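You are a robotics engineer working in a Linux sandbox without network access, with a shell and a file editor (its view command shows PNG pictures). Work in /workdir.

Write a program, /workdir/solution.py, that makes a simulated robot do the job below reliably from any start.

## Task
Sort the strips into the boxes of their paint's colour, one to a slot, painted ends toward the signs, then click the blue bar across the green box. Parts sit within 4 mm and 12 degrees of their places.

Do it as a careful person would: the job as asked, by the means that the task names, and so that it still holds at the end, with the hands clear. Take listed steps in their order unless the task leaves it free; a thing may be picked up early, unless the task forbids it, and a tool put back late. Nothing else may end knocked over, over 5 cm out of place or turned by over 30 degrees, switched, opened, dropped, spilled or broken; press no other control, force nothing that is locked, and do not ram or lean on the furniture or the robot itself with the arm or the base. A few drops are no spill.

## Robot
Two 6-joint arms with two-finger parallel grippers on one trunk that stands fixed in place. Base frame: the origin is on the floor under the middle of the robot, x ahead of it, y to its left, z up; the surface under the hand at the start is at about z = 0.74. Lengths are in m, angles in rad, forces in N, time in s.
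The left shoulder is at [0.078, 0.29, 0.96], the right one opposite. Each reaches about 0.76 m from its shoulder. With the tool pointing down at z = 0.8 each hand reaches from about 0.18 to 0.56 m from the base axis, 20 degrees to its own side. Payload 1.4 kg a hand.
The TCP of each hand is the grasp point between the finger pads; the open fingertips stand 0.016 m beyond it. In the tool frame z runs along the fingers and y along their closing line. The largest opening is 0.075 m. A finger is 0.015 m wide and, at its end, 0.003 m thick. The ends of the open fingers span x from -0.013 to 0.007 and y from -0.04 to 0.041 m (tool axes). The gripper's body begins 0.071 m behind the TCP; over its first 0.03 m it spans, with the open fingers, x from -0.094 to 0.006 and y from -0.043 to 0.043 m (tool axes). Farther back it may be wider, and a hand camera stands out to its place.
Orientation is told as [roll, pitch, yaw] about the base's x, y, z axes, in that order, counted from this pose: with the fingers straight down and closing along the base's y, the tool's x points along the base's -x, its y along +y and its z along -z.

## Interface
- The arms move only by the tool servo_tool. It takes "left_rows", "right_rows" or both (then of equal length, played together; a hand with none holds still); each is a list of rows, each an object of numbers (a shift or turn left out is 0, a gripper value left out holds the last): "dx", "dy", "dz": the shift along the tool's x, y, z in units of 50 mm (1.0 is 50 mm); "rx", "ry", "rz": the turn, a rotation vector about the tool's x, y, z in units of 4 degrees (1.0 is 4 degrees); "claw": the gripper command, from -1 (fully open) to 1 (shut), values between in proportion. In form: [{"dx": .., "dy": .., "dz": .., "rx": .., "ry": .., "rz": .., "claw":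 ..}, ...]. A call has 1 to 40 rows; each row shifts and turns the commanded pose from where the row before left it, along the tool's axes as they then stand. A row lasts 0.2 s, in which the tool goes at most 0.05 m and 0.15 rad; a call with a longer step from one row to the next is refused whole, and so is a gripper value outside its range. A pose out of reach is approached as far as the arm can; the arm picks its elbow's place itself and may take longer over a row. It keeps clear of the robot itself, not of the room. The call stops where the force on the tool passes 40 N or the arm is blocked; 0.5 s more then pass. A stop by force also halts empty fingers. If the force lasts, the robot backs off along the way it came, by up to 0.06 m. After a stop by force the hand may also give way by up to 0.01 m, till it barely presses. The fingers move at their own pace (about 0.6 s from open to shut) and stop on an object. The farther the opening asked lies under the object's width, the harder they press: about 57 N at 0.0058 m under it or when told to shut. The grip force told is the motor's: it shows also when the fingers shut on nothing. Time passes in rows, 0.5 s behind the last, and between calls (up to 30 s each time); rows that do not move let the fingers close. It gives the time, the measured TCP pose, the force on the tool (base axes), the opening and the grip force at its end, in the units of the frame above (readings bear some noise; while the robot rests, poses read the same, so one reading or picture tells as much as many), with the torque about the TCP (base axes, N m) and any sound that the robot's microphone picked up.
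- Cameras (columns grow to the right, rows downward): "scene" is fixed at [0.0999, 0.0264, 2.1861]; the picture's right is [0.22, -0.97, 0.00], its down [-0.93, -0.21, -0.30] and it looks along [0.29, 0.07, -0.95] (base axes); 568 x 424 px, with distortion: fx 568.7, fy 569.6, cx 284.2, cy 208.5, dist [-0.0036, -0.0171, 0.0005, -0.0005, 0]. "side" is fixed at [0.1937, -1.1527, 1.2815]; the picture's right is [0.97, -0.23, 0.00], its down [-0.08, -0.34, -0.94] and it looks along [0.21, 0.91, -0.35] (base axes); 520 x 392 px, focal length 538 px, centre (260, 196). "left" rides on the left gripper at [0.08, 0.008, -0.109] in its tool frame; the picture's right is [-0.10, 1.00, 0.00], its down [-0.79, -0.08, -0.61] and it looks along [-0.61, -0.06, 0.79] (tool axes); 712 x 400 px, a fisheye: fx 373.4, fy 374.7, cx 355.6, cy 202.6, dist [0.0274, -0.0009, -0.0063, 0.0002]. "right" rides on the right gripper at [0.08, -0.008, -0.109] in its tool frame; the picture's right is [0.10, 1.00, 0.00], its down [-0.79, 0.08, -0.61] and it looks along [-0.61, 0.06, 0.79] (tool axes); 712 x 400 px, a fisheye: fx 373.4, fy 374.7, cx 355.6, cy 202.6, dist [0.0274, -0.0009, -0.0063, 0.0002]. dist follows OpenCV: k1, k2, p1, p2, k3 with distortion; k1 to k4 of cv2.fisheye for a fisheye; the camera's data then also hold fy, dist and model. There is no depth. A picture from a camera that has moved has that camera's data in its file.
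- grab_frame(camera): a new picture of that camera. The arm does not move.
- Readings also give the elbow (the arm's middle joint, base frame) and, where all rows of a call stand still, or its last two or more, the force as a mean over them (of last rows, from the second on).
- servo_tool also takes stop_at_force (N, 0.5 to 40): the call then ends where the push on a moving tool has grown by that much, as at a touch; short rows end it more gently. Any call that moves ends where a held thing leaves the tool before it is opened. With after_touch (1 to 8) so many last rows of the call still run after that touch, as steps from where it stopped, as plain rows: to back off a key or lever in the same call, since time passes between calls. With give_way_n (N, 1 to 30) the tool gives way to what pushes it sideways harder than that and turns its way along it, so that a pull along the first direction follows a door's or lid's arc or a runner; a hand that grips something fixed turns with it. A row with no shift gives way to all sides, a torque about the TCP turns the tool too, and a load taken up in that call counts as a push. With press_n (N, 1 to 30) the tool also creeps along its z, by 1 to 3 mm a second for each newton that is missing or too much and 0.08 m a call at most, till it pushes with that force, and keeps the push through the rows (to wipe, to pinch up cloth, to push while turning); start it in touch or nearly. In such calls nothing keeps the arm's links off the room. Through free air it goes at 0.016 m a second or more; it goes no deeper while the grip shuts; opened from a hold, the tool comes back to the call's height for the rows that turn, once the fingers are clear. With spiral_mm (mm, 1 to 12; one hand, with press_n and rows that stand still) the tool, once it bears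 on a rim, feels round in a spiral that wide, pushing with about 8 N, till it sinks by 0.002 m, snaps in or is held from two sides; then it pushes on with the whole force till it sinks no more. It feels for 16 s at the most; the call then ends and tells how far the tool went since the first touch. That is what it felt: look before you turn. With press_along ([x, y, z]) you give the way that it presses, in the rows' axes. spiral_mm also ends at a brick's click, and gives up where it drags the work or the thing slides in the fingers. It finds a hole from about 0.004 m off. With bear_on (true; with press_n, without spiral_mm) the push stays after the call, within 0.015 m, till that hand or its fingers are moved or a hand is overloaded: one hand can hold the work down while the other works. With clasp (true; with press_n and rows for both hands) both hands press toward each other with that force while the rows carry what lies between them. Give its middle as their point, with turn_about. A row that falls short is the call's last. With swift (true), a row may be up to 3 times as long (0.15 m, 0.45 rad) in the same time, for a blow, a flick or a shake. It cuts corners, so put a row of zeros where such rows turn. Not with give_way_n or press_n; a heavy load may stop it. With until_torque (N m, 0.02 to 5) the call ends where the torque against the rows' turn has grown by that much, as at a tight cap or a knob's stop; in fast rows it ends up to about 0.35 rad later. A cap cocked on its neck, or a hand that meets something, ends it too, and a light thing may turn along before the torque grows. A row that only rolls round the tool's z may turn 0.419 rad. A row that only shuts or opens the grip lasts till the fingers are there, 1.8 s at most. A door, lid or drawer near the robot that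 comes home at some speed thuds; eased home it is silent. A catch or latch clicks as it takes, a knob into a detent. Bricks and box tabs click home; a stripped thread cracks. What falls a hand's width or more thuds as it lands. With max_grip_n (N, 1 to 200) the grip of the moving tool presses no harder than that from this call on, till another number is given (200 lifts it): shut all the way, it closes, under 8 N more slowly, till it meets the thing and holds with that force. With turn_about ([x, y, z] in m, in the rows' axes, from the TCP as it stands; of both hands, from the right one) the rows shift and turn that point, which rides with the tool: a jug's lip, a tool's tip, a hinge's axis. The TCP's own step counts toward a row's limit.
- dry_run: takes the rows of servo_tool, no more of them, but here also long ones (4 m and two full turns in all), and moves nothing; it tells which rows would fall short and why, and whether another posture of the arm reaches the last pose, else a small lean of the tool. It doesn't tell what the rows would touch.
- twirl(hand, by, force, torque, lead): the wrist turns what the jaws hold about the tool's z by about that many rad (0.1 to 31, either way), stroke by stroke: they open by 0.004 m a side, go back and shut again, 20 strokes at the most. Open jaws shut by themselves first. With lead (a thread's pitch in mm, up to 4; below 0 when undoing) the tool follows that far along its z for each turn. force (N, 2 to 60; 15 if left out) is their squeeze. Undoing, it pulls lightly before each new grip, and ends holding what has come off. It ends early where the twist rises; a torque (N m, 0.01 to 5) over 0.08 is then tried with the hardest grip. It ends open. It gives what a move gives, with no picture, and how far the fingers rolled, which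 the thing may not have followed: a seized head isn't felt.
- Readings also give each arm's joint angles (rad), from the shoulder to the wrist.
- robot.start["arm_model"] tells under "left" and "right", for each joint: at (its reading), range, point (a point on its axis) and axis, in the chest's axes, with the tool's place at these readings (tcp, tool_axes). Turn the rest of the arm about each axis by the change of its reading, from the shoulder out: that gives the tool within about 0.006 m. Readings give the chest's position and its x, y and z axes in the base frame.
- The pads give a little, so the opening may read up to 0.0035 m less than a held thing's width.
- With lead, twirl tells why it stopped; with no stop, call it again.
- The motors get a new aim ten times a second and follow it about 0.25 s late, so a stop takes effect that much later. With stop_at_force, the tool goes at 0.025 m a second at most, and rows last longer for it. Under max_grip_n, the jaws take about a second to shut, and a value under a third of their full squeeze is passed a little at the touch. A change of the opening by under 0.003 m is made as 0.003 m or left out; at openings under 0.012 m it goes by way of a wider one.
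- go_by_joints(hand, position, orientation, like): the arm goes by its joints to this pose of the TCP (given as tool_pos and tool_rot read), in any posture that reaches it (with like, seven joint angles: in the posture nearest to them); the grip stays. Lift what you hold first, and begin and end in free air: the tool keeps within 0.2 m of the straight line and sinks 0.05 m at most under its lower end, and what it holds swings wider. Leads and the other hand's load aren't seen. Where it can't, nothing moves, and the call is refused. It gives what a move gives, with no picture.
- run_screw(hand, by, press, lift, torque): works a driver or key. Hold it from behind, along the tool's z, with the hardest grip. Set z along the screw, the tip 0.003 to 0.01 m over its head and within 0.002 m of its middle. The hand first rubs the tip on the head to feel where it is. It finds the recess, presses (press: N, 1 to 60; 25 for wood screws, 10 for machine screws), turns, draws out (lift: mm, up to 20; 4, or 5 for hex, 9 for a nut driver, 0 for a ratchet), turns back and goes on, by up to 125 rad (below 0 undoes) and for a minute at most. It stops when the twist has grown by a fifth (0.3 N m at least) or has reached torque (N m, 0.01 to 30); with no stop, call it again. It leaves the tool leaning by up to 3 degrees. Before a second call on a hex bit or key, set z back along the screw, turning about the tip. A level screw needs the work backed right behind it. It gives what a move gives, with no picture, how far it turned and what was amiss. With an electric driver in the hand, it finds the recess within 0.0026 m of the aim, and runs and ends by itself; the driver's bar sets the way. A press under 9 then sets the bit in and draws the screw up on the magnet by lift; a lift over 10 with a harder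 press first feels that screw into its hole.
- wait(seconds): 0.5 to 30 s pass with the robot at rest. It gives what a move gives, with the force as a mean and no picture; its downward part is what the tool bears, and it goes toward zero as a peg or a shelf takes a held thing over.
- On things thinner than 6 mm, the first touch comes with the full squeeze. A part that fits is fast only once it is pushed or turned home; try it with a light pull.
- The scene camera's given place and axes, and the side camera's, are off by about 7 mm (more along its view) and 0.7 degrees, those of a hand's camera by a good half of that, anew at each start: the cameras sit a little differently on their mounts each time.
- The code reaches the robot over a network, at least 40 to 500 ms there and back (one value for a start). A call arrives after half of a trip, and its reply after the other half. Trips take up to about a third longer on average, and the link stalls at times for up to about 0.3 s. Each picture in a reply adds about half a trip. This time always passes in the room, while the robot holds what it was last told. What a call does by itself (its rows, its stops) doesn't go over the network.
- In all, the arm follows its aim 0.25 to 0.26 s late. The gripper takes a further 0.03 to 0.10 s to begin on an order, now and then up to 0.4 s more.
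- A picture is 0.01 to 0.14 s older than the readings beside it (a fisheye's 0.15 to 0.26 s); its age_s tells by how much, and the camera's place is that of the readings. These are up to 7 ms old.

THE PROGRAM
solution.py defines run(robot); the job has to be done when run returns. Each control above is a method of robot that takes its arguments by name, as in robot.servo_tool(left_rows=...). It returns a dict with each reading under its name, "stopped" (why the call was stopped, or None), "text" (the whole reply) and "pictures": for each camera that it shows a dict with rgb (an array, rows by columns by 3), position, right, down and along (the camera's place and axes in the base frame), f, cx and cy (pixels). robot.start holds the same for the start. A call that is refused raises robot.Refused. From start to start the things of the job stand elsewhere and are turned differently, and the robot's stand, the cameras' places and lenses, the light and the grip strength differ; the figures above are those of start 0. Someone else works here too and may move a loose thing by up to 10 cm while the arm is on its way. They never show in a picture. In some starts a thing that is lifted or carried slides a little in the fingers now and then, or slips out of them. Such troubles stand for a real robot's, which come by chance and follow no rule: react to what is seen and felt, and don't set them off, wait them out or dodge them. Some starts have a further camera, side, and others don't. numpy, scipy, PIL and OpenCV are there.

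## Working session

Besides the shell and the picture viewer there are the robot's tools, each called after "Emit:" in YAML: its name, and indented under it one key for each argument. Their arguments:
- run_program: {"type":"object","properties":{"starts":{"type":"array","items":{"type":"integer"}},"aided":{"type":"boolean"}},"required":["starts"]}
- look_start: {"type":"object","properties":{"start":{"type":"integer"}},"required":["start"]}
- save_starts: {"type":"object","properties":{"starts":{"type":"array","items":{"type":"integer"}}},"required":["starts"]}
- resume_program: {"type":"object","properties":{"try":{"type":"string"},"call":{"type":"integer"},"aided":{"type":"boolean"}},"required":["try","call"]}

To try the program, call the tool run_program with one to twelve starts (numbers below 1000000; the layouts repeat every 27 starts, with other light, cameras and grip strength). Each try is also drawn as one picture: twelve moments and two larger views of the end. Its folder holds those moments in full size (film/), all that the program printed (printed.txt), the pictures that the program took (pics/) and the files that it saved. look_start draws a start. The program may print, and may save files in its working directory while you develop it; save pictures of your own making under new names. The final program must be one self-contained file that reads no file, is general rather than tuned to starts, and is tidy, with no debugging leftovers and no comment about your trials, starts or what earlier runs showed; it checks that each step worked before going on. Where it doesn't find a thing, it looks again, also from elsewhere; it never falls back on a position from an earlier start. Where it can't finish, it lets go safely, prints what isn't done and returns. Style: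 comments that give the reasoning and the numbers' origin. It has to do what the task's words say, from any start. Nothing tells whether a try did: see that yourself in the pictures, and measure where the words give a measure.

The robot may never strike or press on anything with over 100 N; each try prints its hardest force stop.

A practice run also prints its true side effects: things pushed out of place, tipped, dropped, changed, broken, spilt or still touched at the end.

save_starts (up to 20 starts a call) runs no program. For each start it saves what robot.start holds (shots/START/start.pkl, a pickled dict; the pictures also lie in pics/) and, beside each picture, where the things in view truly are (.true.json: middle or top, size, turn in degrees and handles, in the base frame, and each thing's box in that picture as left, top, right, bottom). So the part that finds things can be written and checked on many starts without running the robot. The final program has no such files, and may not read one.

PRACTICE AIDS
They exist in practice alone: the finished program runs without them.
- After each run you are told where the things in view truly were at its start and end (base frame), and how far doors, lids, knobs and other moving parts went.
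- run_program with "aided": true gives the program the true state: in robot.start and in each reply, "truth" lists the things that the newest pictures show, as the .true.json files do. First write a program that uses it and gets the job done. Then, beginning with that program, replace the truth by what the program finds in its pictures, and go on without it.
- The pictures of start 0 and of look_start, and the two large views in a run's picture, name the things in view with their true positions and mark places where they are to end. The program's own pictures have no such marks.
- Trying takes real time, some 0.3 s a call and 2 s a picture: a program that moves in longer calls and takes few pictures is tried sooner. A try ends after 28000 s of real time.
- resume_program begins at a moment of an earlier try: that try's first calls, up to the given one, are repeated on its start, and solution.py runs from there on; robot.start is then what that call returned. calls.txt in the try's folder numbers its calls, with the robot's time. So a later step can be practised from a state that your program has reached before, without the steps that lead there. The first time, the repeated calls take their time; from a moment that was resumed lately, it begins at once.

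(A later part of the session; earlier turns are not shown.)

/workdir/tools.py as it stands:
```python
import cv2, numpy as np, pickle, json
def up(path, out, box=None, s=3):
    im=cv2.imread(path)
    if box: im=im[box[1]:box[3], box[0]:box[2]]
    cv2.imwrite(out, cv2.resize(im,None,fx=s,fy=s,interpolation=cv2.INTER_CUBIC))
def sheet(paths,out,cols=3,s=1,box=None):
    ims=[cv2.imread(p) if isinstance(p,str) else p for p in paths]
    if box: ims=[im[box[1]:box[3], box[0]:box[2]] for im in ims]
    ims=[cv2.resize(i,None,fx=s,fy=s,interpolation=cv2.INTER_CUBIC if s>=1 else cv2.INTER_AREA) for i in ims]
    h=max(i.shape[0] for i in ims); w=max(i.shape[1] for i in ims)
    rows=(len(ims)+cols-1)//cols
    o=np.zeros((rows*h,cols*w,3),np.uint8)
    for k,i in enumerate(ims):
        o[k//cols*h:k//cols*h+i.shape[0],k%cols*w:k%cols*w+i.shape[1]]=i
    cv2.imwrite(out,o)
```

View /workdir/v/a.png

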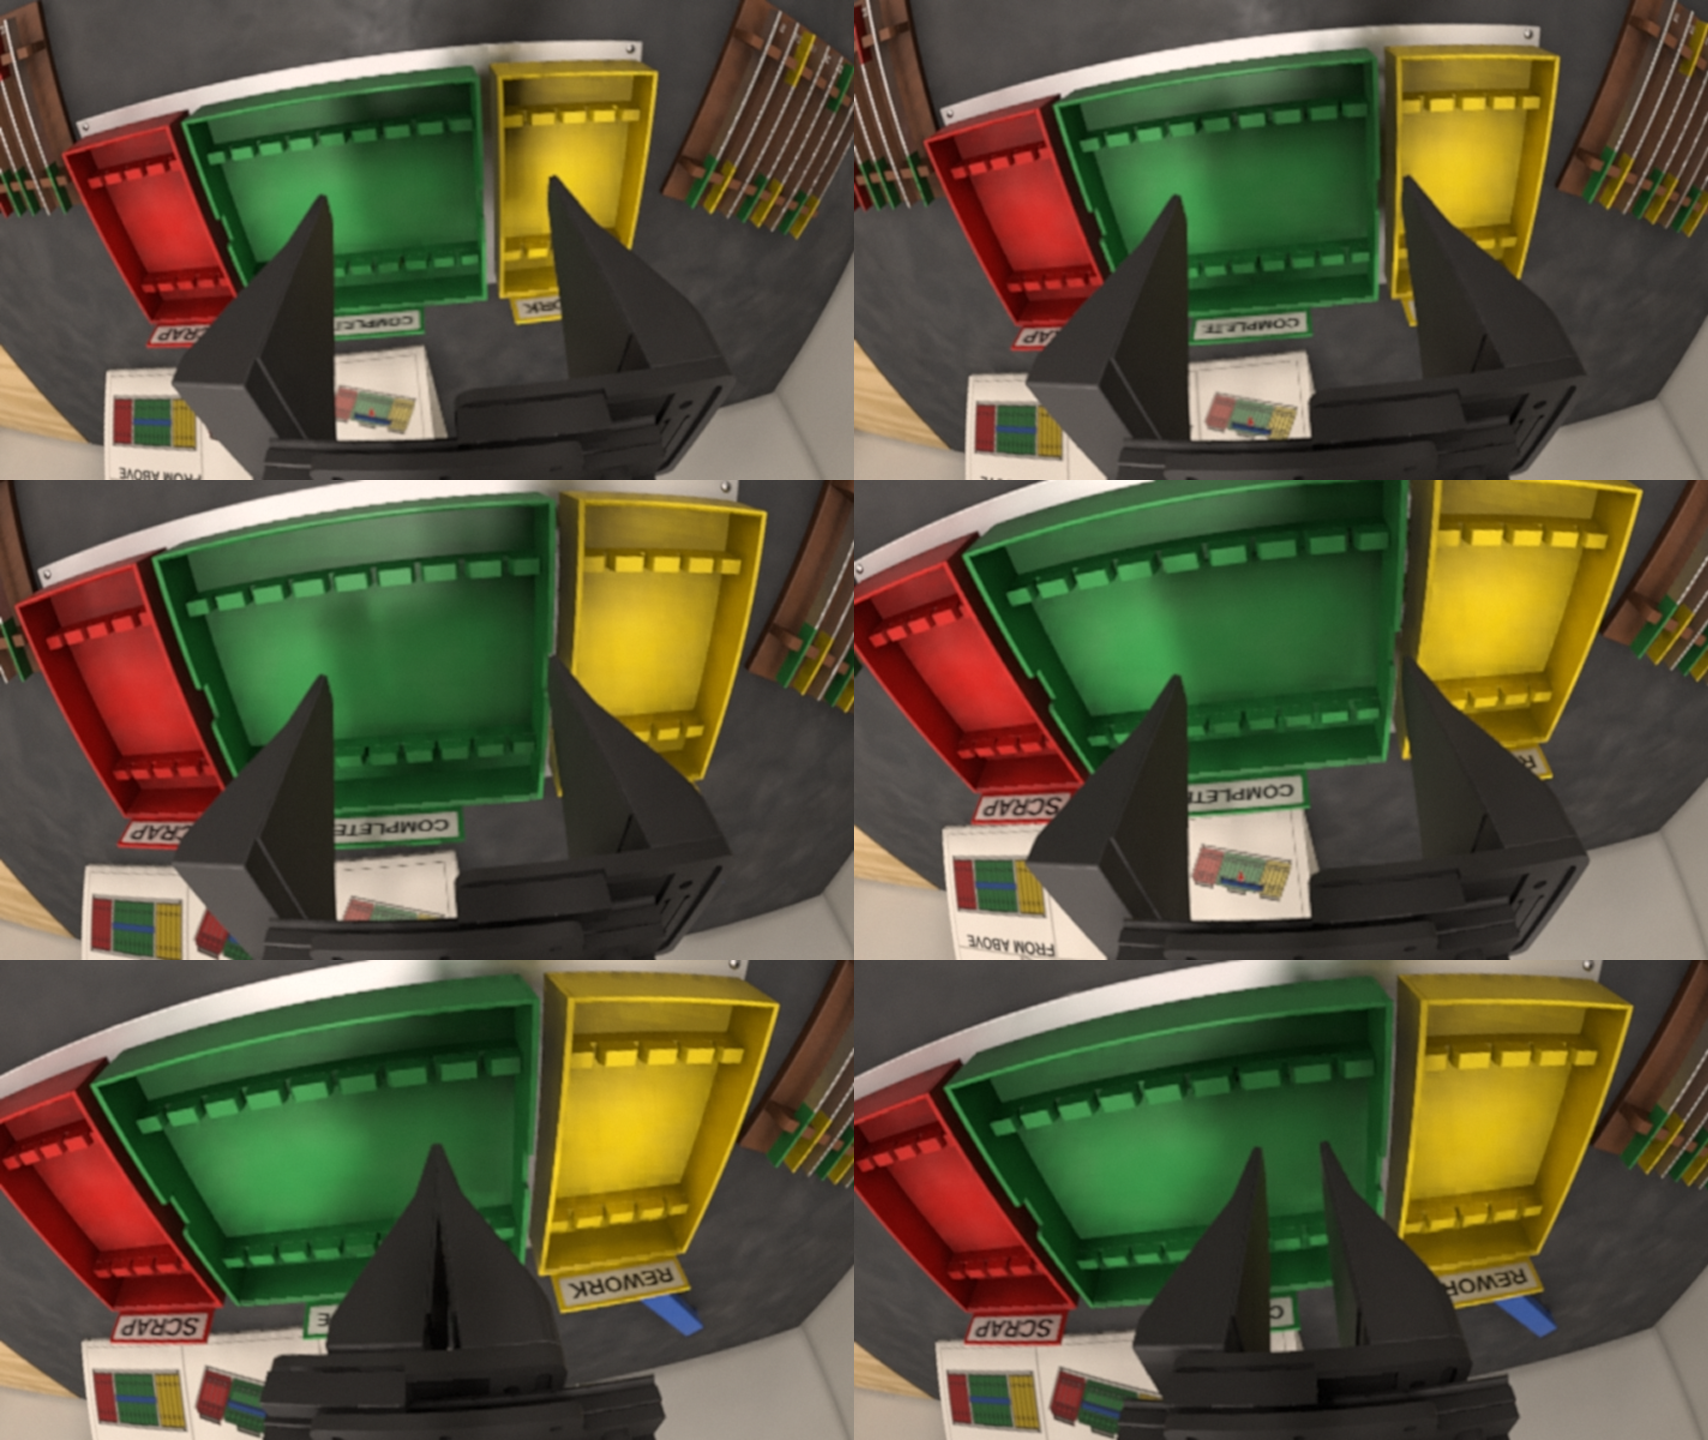

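View /workdir/v/b.png

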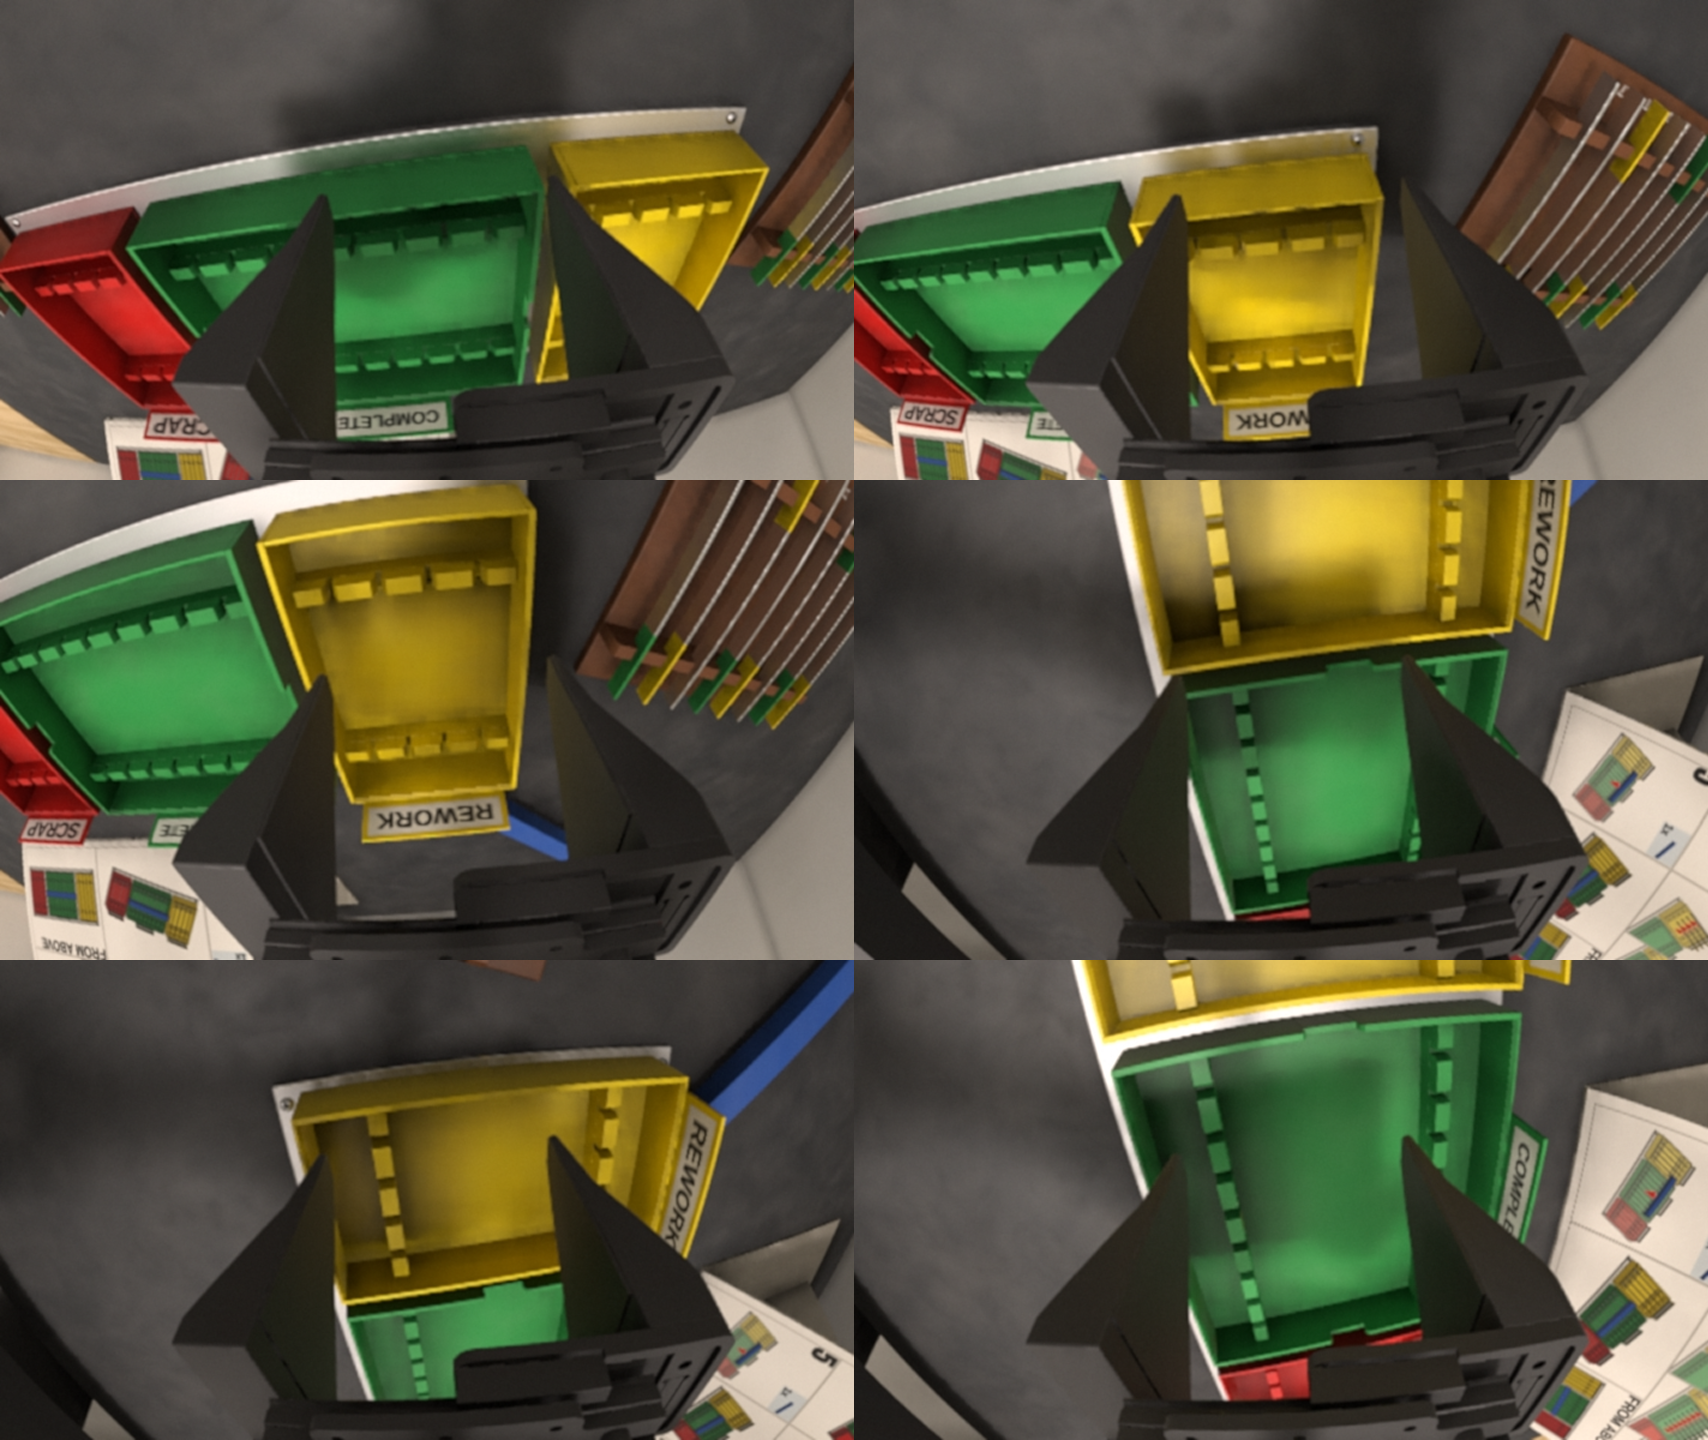

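View /workdir/v/c.png

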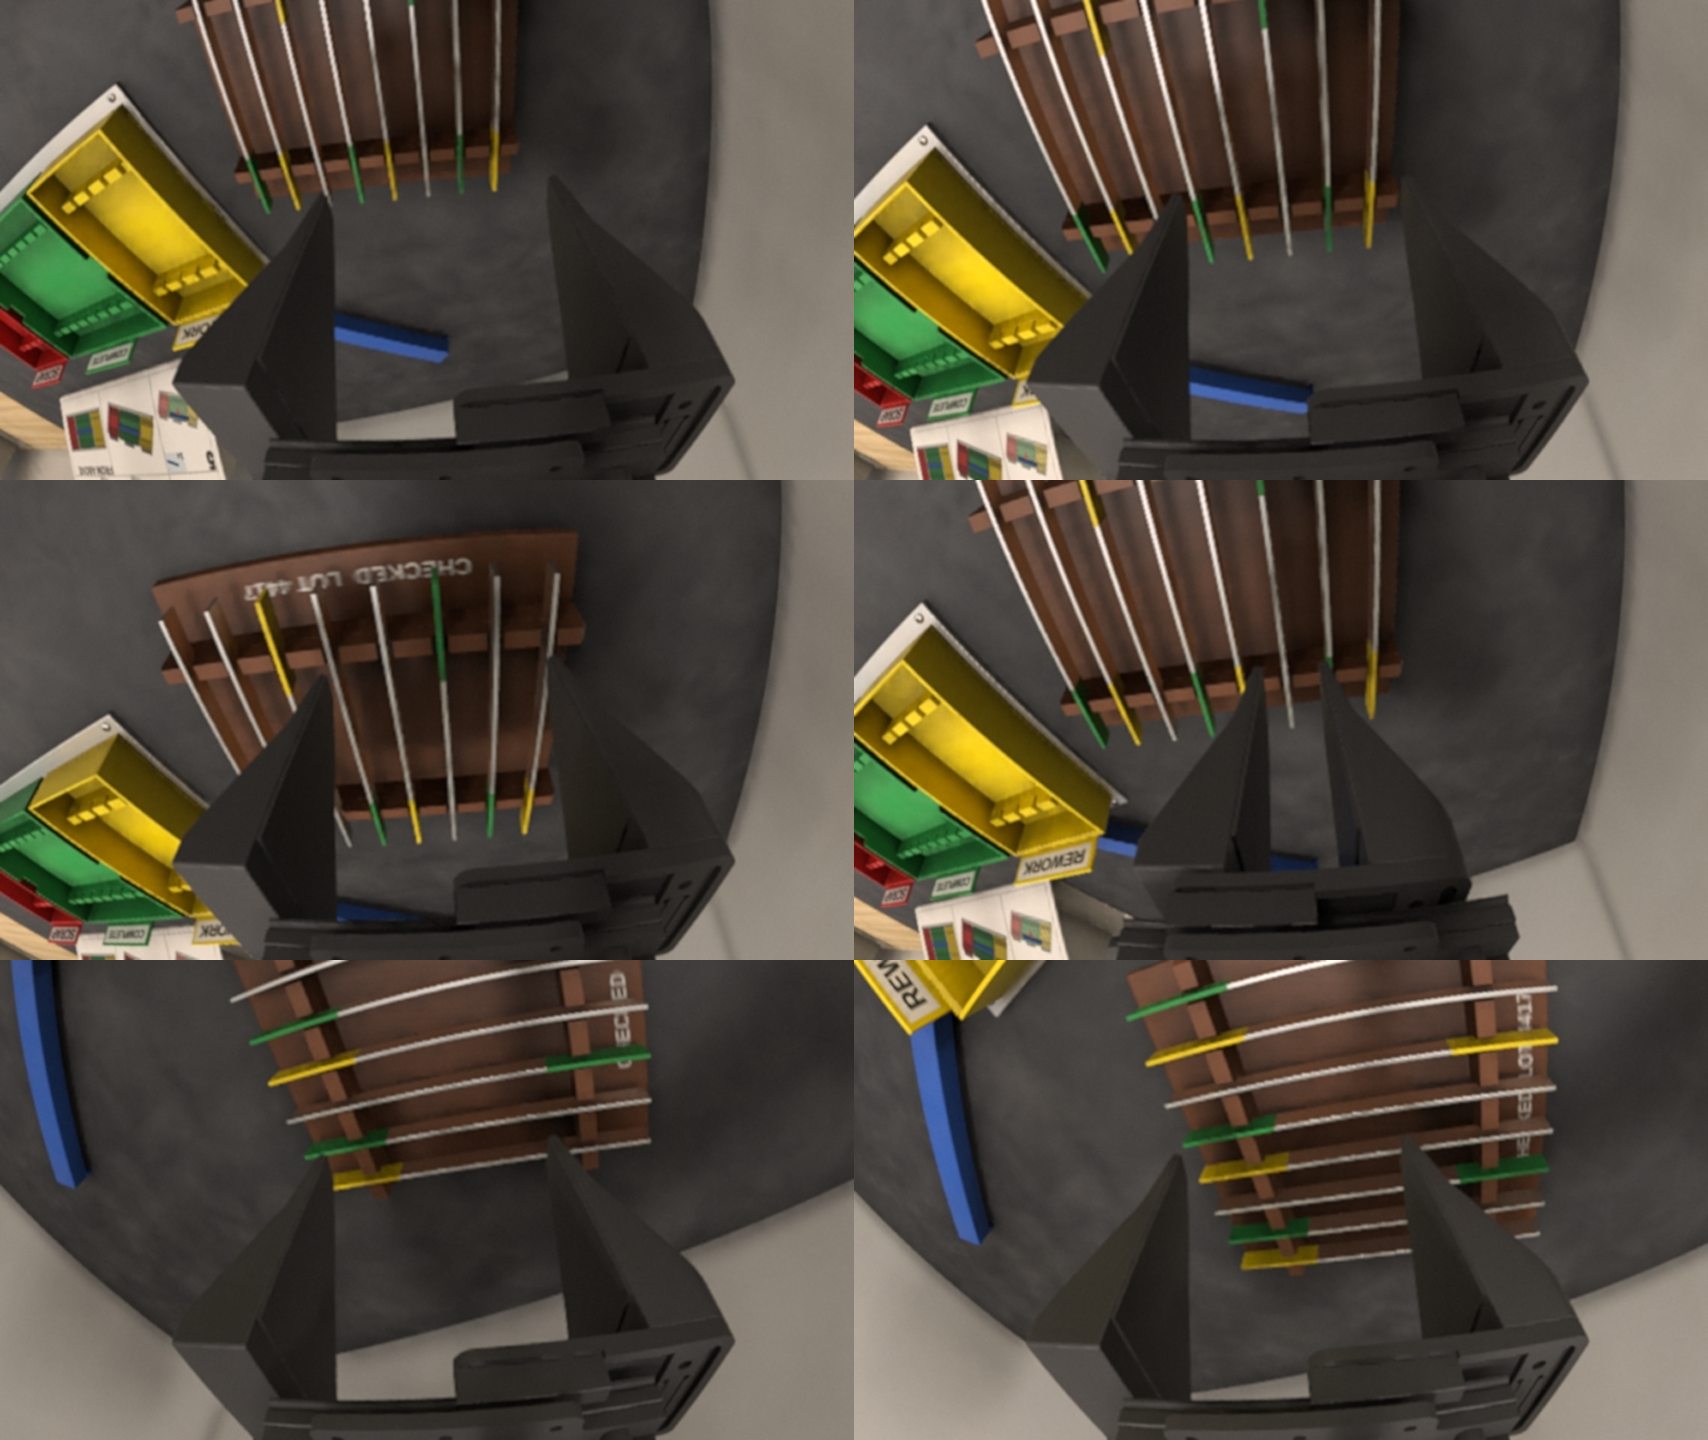

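View /workdir/v/d.png

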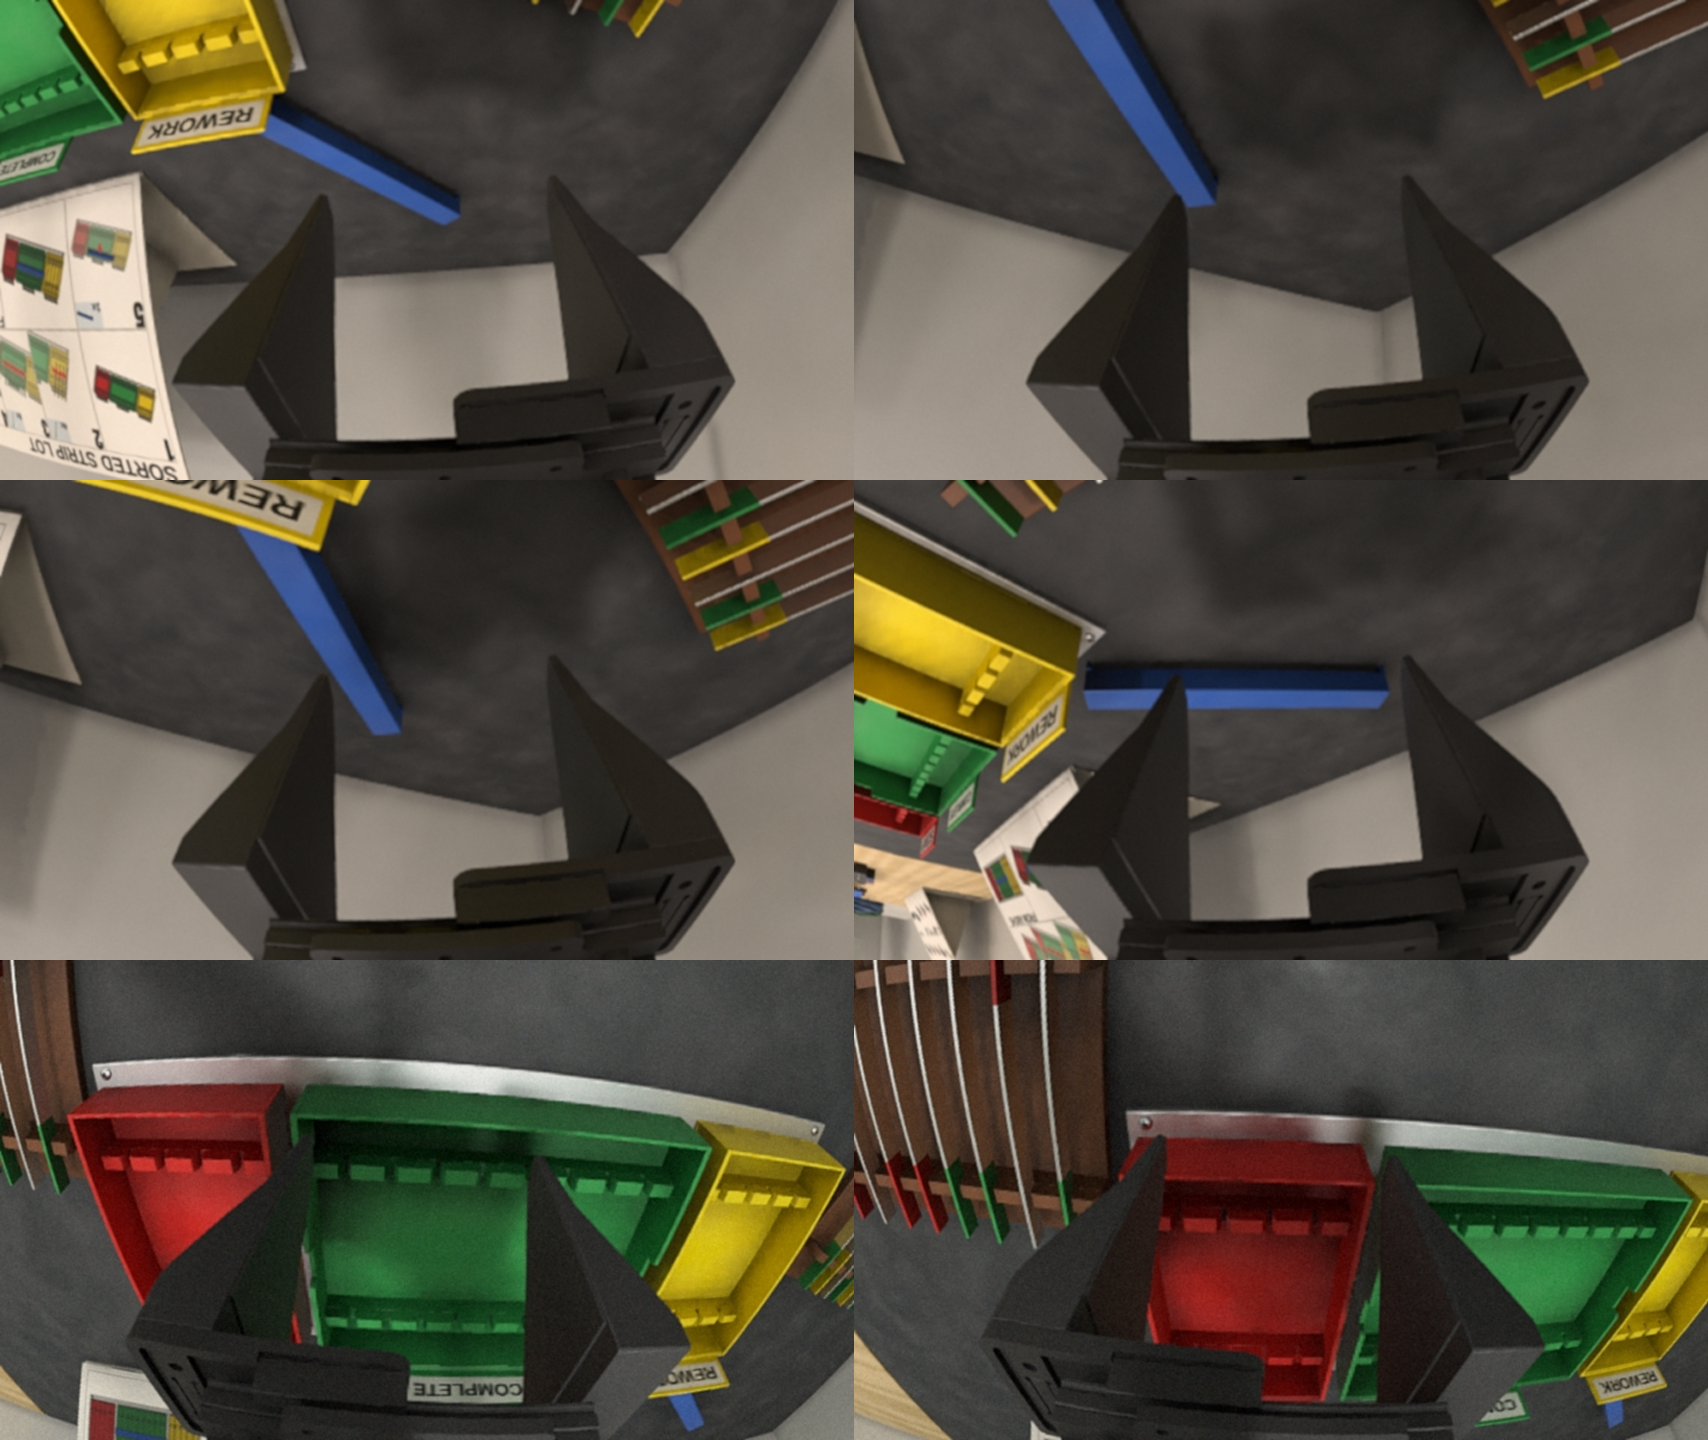

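```bash
cd /workdir; python3 -c "
from tools import *
L=pickle.load(open('runs/004_start0/log.pkl','rb'))
ims=[l['pic']['rgb'][...,::-1] for l in L[1:]]
def c(i,b,s,g=1): return cv2.resize(np.clip(ims[i][b[1]:b[3],b[0]:b[2]]*float(g),0,255).astype(np.uint8),None,fx=s,fy=s,interpolation=cv2.INTER_CUBIC)
sheet([c(8,(220,40,450,130),7,1.2),c(8,(260,180,450,260),8,1.2)],'v/a.png',1)
sheet([c(23,(180,140,460,200),6,2),c(11,(330,20,470,90),8,1.5),c(11,(350,290,470,350),8,1.5)],'v/b.png',1)
"
```

```text
(no output)
```

View /workdir/v/a.png

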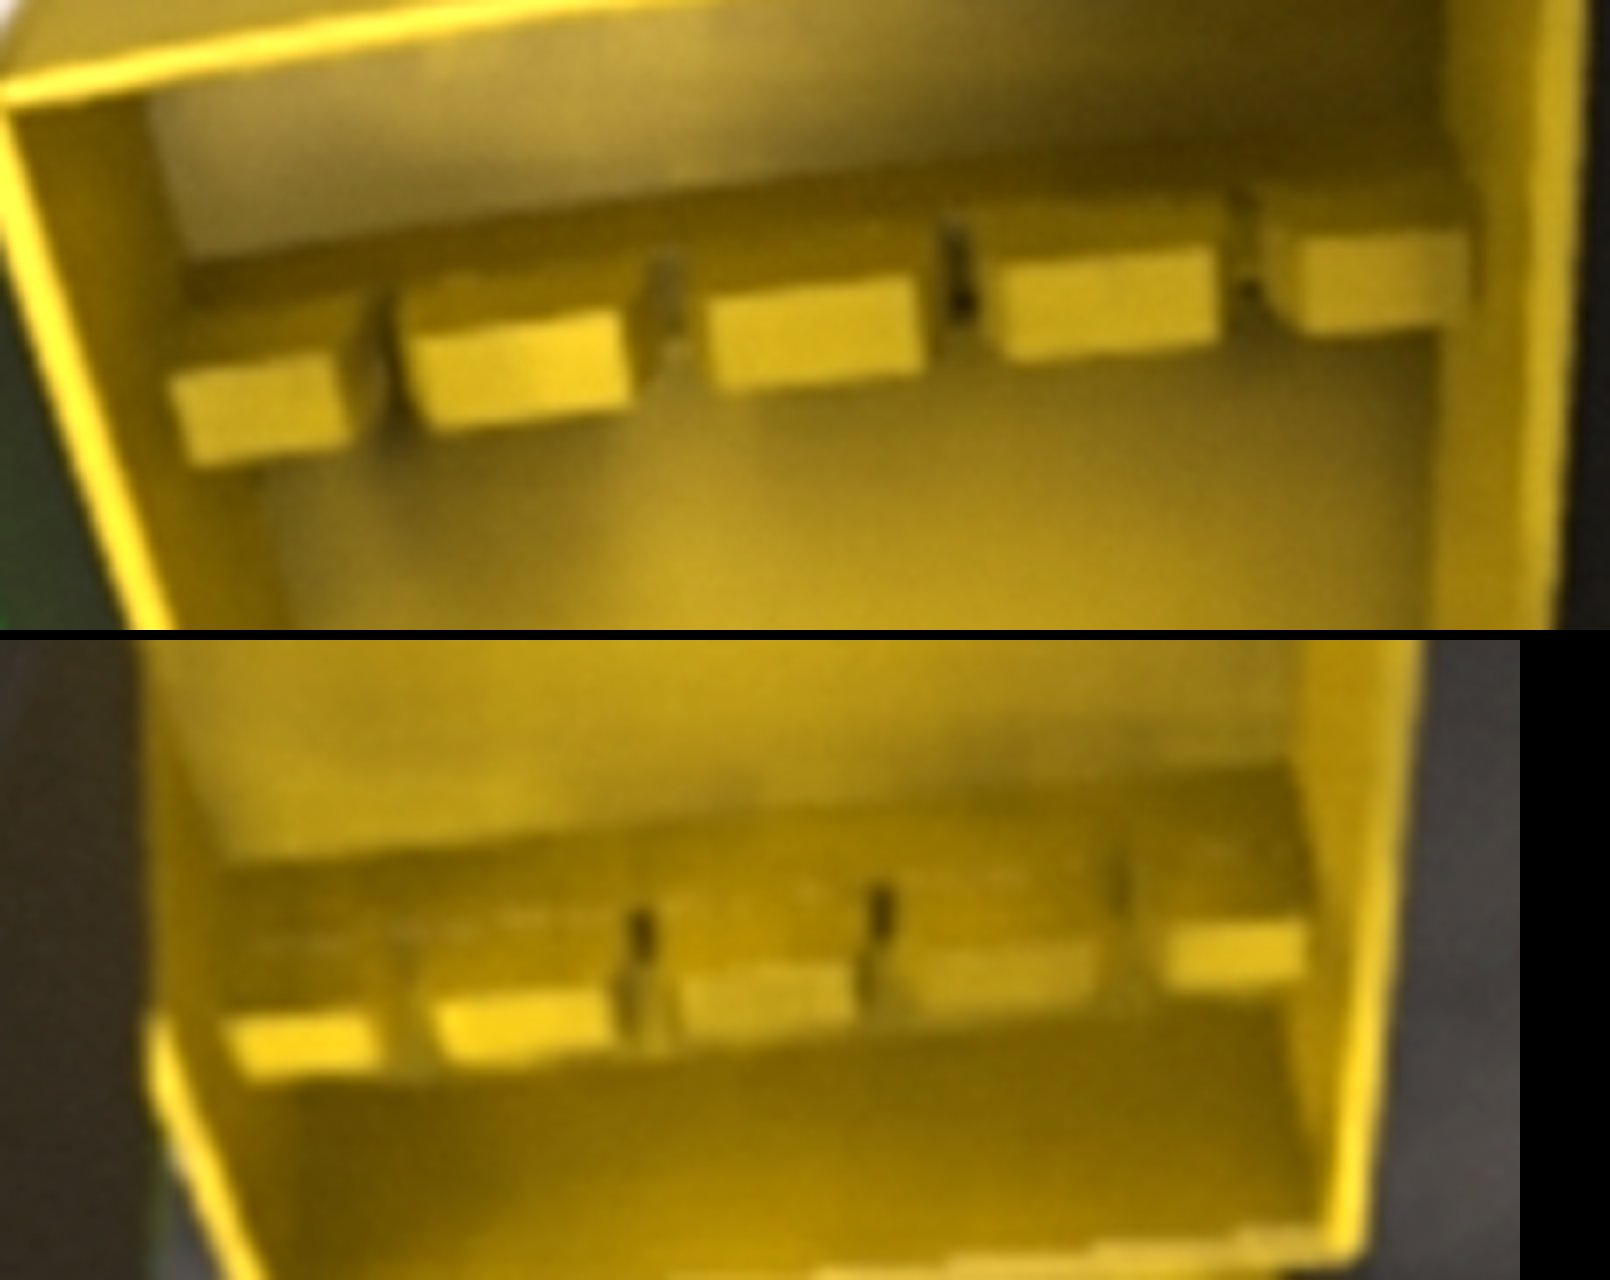

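View /workdir/v/b.png

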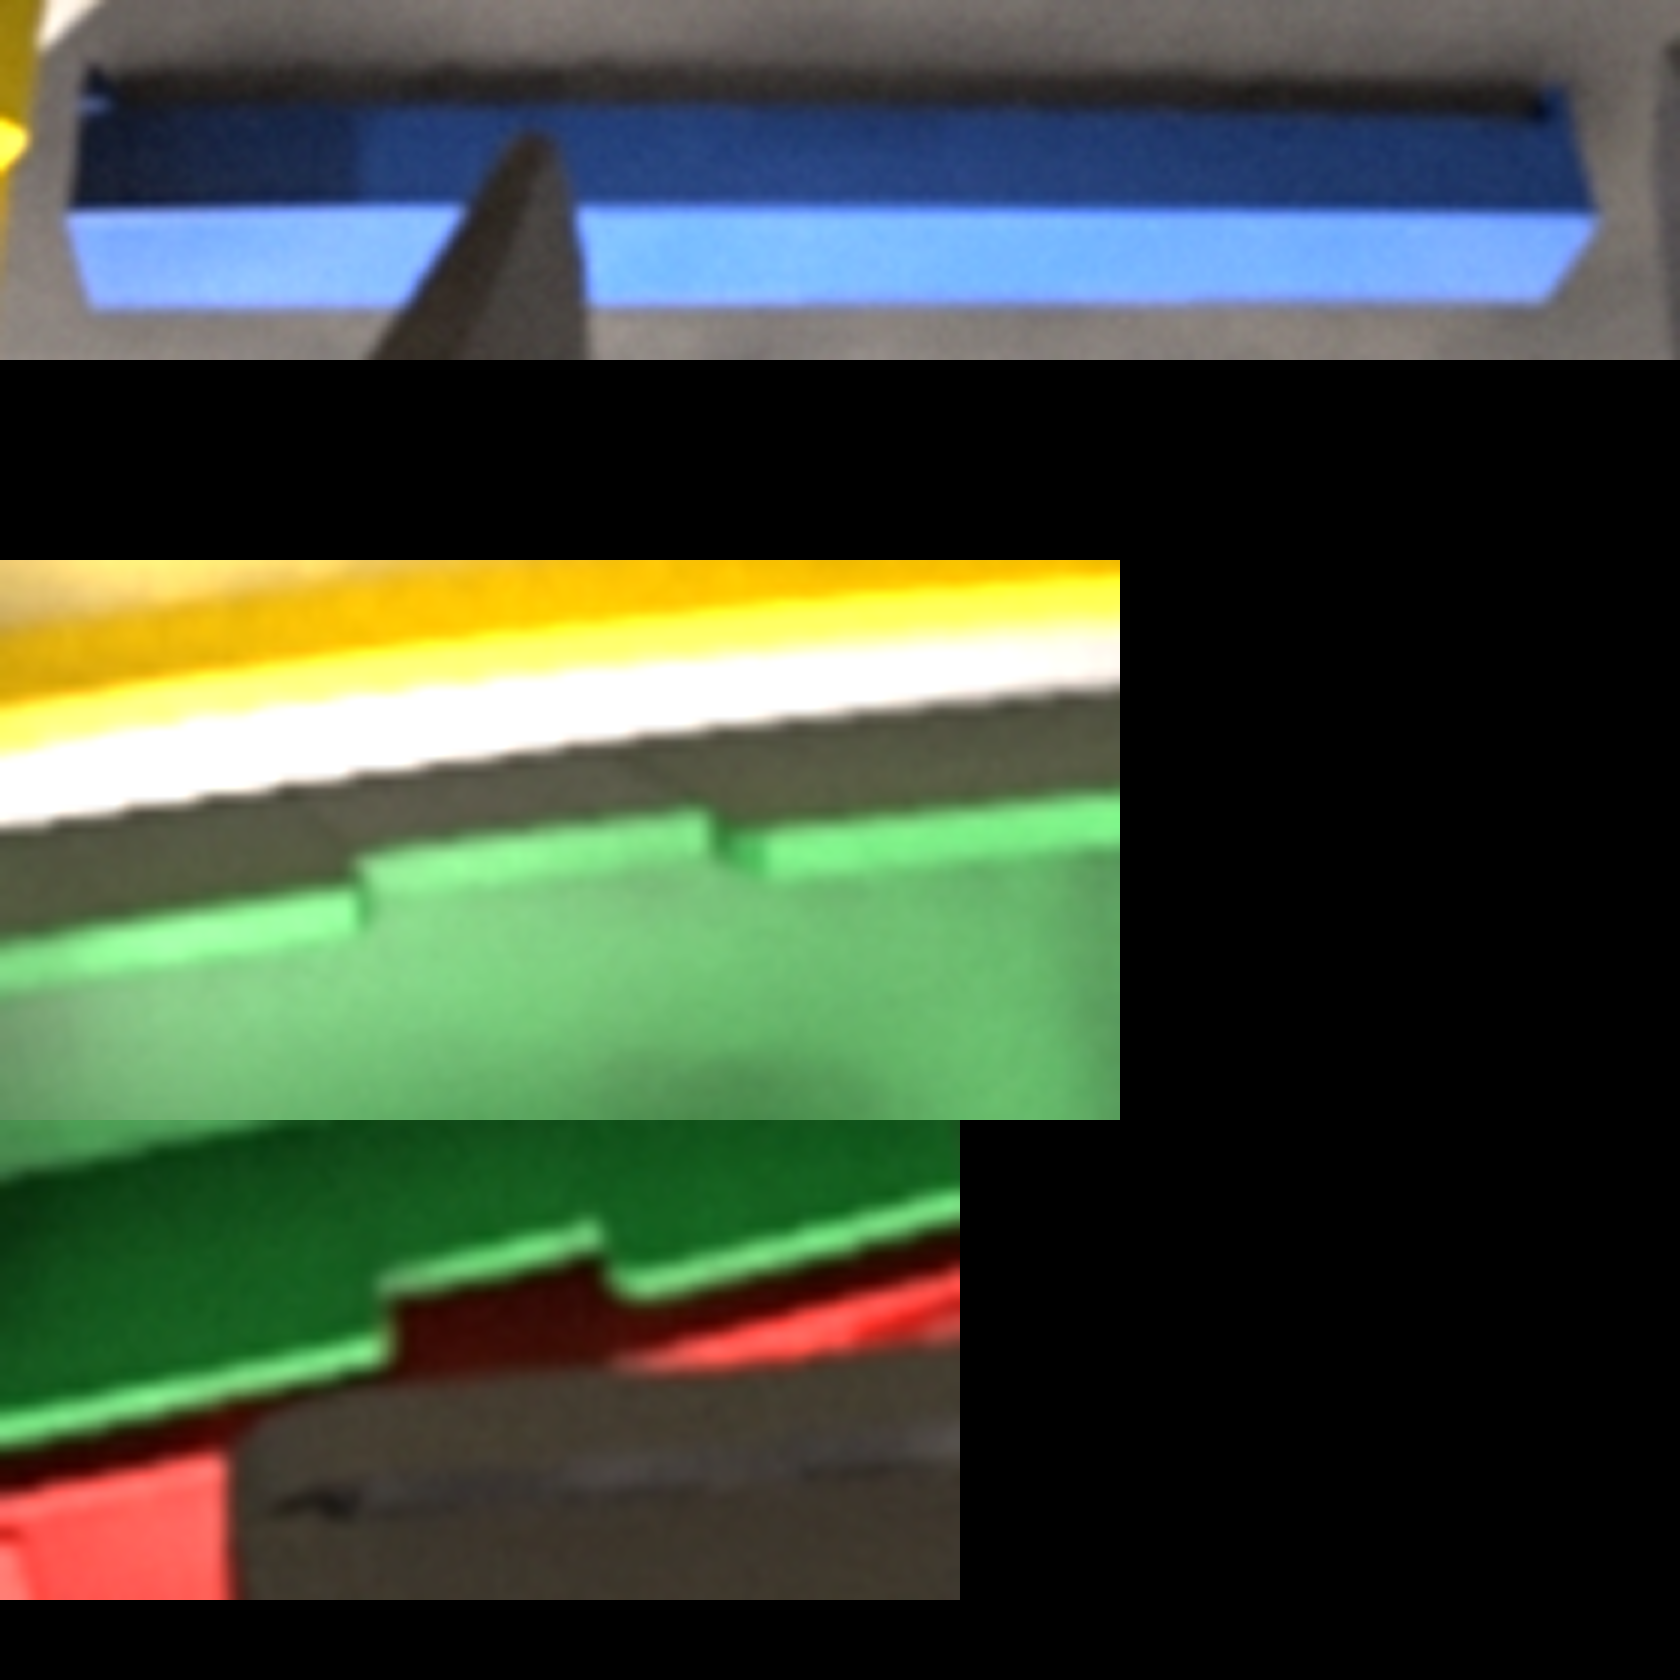

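View /workdir/runs/004_start0/film.png

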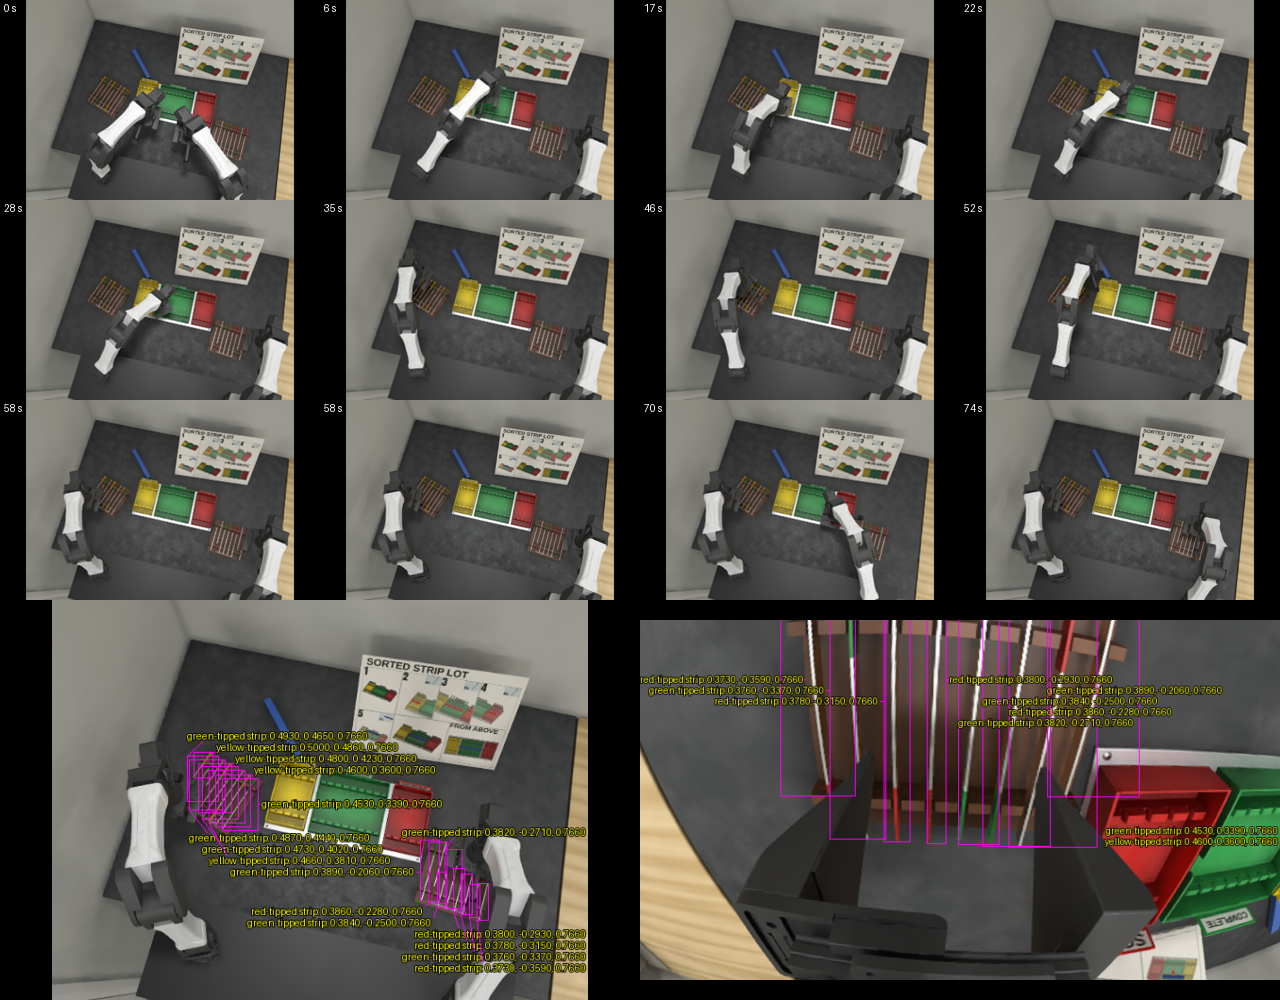

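```bash
cd /workdir; cat > dev/geo.py <<'E'
import numpy as np, cv2, pickle, json
from scipy.spatial.transform import Rotation as Rot
np.set_printoptions(precision=4,suppress=True,linewidth=200)
def pose(R=np.eye(3),p=(0,0,0)):
    T=np.eye(4);T[:3,:3]=R;T[:3,3]=p;return T
def inv(T): return pose(T[:3,:3].T,-T[:3,:3].T@T[:3,3])
def apply(T,P): return np.asarray(P)@T[:3,:3].T+T[:3,3]
def twist(v): return pose(Rot.from_rotvec(v[3:6]).as_matrix(),v[:3])
def untwist(T): return np.r_[T[:3,3],Rot.from_matrix(T[:3,:3]).as_rotvec()]
def flat(x,y,z,yaw): return pose(Rot.from_euler('z',yaw).as_matrix(),(x,y,z))
R0=np.diag([-1.,1,-1])
def tool(r,h): return pose(Rot.from_euler('xyz',r[h+'_tool_rot']).as_matrix()@R0,r[h+'_tool_pos'])
class Cam:
    def __init__(s,p):
        s.rgb=p['rgb'];s.f=np.array([p['f'],p.get('fy',p['f'])]);s.c=np.array([p['cx'],p['cy']])
        s.k=np.array(p.get('dist',[0]*5),float);s.fish=p.get('model')=='fisheye'
        s.T=pose(Rot.from_matrix(np.array([p['right'],p['down'],p['along']]).T).as_matrix(),p['position'])
    def proj(s,P):
        x,y,z=P[...,0],P[...,1],P[...,2];k=s.k
        if s.fish:
            r=np.hypot(x,y)+1e-12;t=np.arctan2(r,z);t2=t*t
            d=t*(1+t2*(k[0]+t2*(k[1]+t2*(k[2]+t2*k[3]))))/r
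            return np.stack([x*d,y*d],-1)*s.f+s.c
        x=x/z;y=y/z;r2=x*x+y*y;d=1+r2*(k[0]+r2*(k[1]+r2*k[4]))
        return np.stack([x*d+2*k[2]*x*y+k[3]*(r2+2*x*x),y*d+k[2]*(r2+2*y*y)+2*k[3]*x*y],-1)*s.f+s.c
    def rays(s,uv):
        uv=np.asarray(uv,float).reshape(-1,1,2);K=np.array([[s.f[0],0,s.c[0]],[0,s.f[1],s.c[1]],[0,0,1]])
        q=(cv2.fisheye.undistortPoints(uv,K,s.k) if s.fish else cv2.undistortPoints(uv,K,s.k)).reshape(-1,2)
        d=np.c_[q,np.ones(len(q))];return d/np.linalg.norm(d,axis=1,keepdims=True)
def ortho(c,T,z,x0,x1,y0,y1,res):
    xs=np.arange(x1,x0,-res);ys=np.arange(y1,y0,-res)
    X,Y=np.meshgrid(xs,ys,indexing='ij');P=np.stack([X,Y,0*X+z],-1)
    uv=c.proj(apply(T,P)).astype(np.float32)
    return cv2.remap(np.ascontiguousarray(c.rgb[...,::-1]),uv[...,0],uv[...,1],cv2.INTER_CUBIC)
E
python3 -c "
import sys;sys.path.insert(0,'dev')
from geo import *
from tools import *
L=pickle.load(open('runs/004_start0/log.pkl','rb'))
for h in ('left','right'):
    st=L[0]['r'];c=Cam(st['pictures'][h]);print(h,inv(tool(st,h))@c.T)
d=pickle.load(open('shots/11/start.pkl','rb'));c=Cam(d['pictures']['scene'])
o=ortho(c,inv(c.T),0.775,0.3,0.7,-0.45,0.45,0.0005)
for x in np.arange(0.3,0.7,0.05): cv2.putText(o,'%.2f'%x,(0,int((0.7-x)/0.0005)),0,0.5,(255,255,255))
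cv2.imwrite('v/a.png',o)
cv2.imwrite('v/b.png',cv2.resize(L[1]['pic']['rgb'][...,::-1],None,fx=2.5,fy=2.5,interpolation=cv2.INTER_CUBIC))
"
```

```text
left [[-0.0961 -0.7858 -0.611   0.0808]
 [ 0.9954 -0.0754 -0.0595  0.0072]
 [ 0.0007 -0.6139  0.7894 -0.1087]
 [ 0.      0.      0.      1.    ]]
right [[ 0.099  -0.7854 -0.611   0.0799]
 [ 0.9951  0.0787  0.06   -0.0085]
 [ 0.001  -0.6139  0.7894 -0.1097]
 [ 0.      0.      0.      1.    ]]
```

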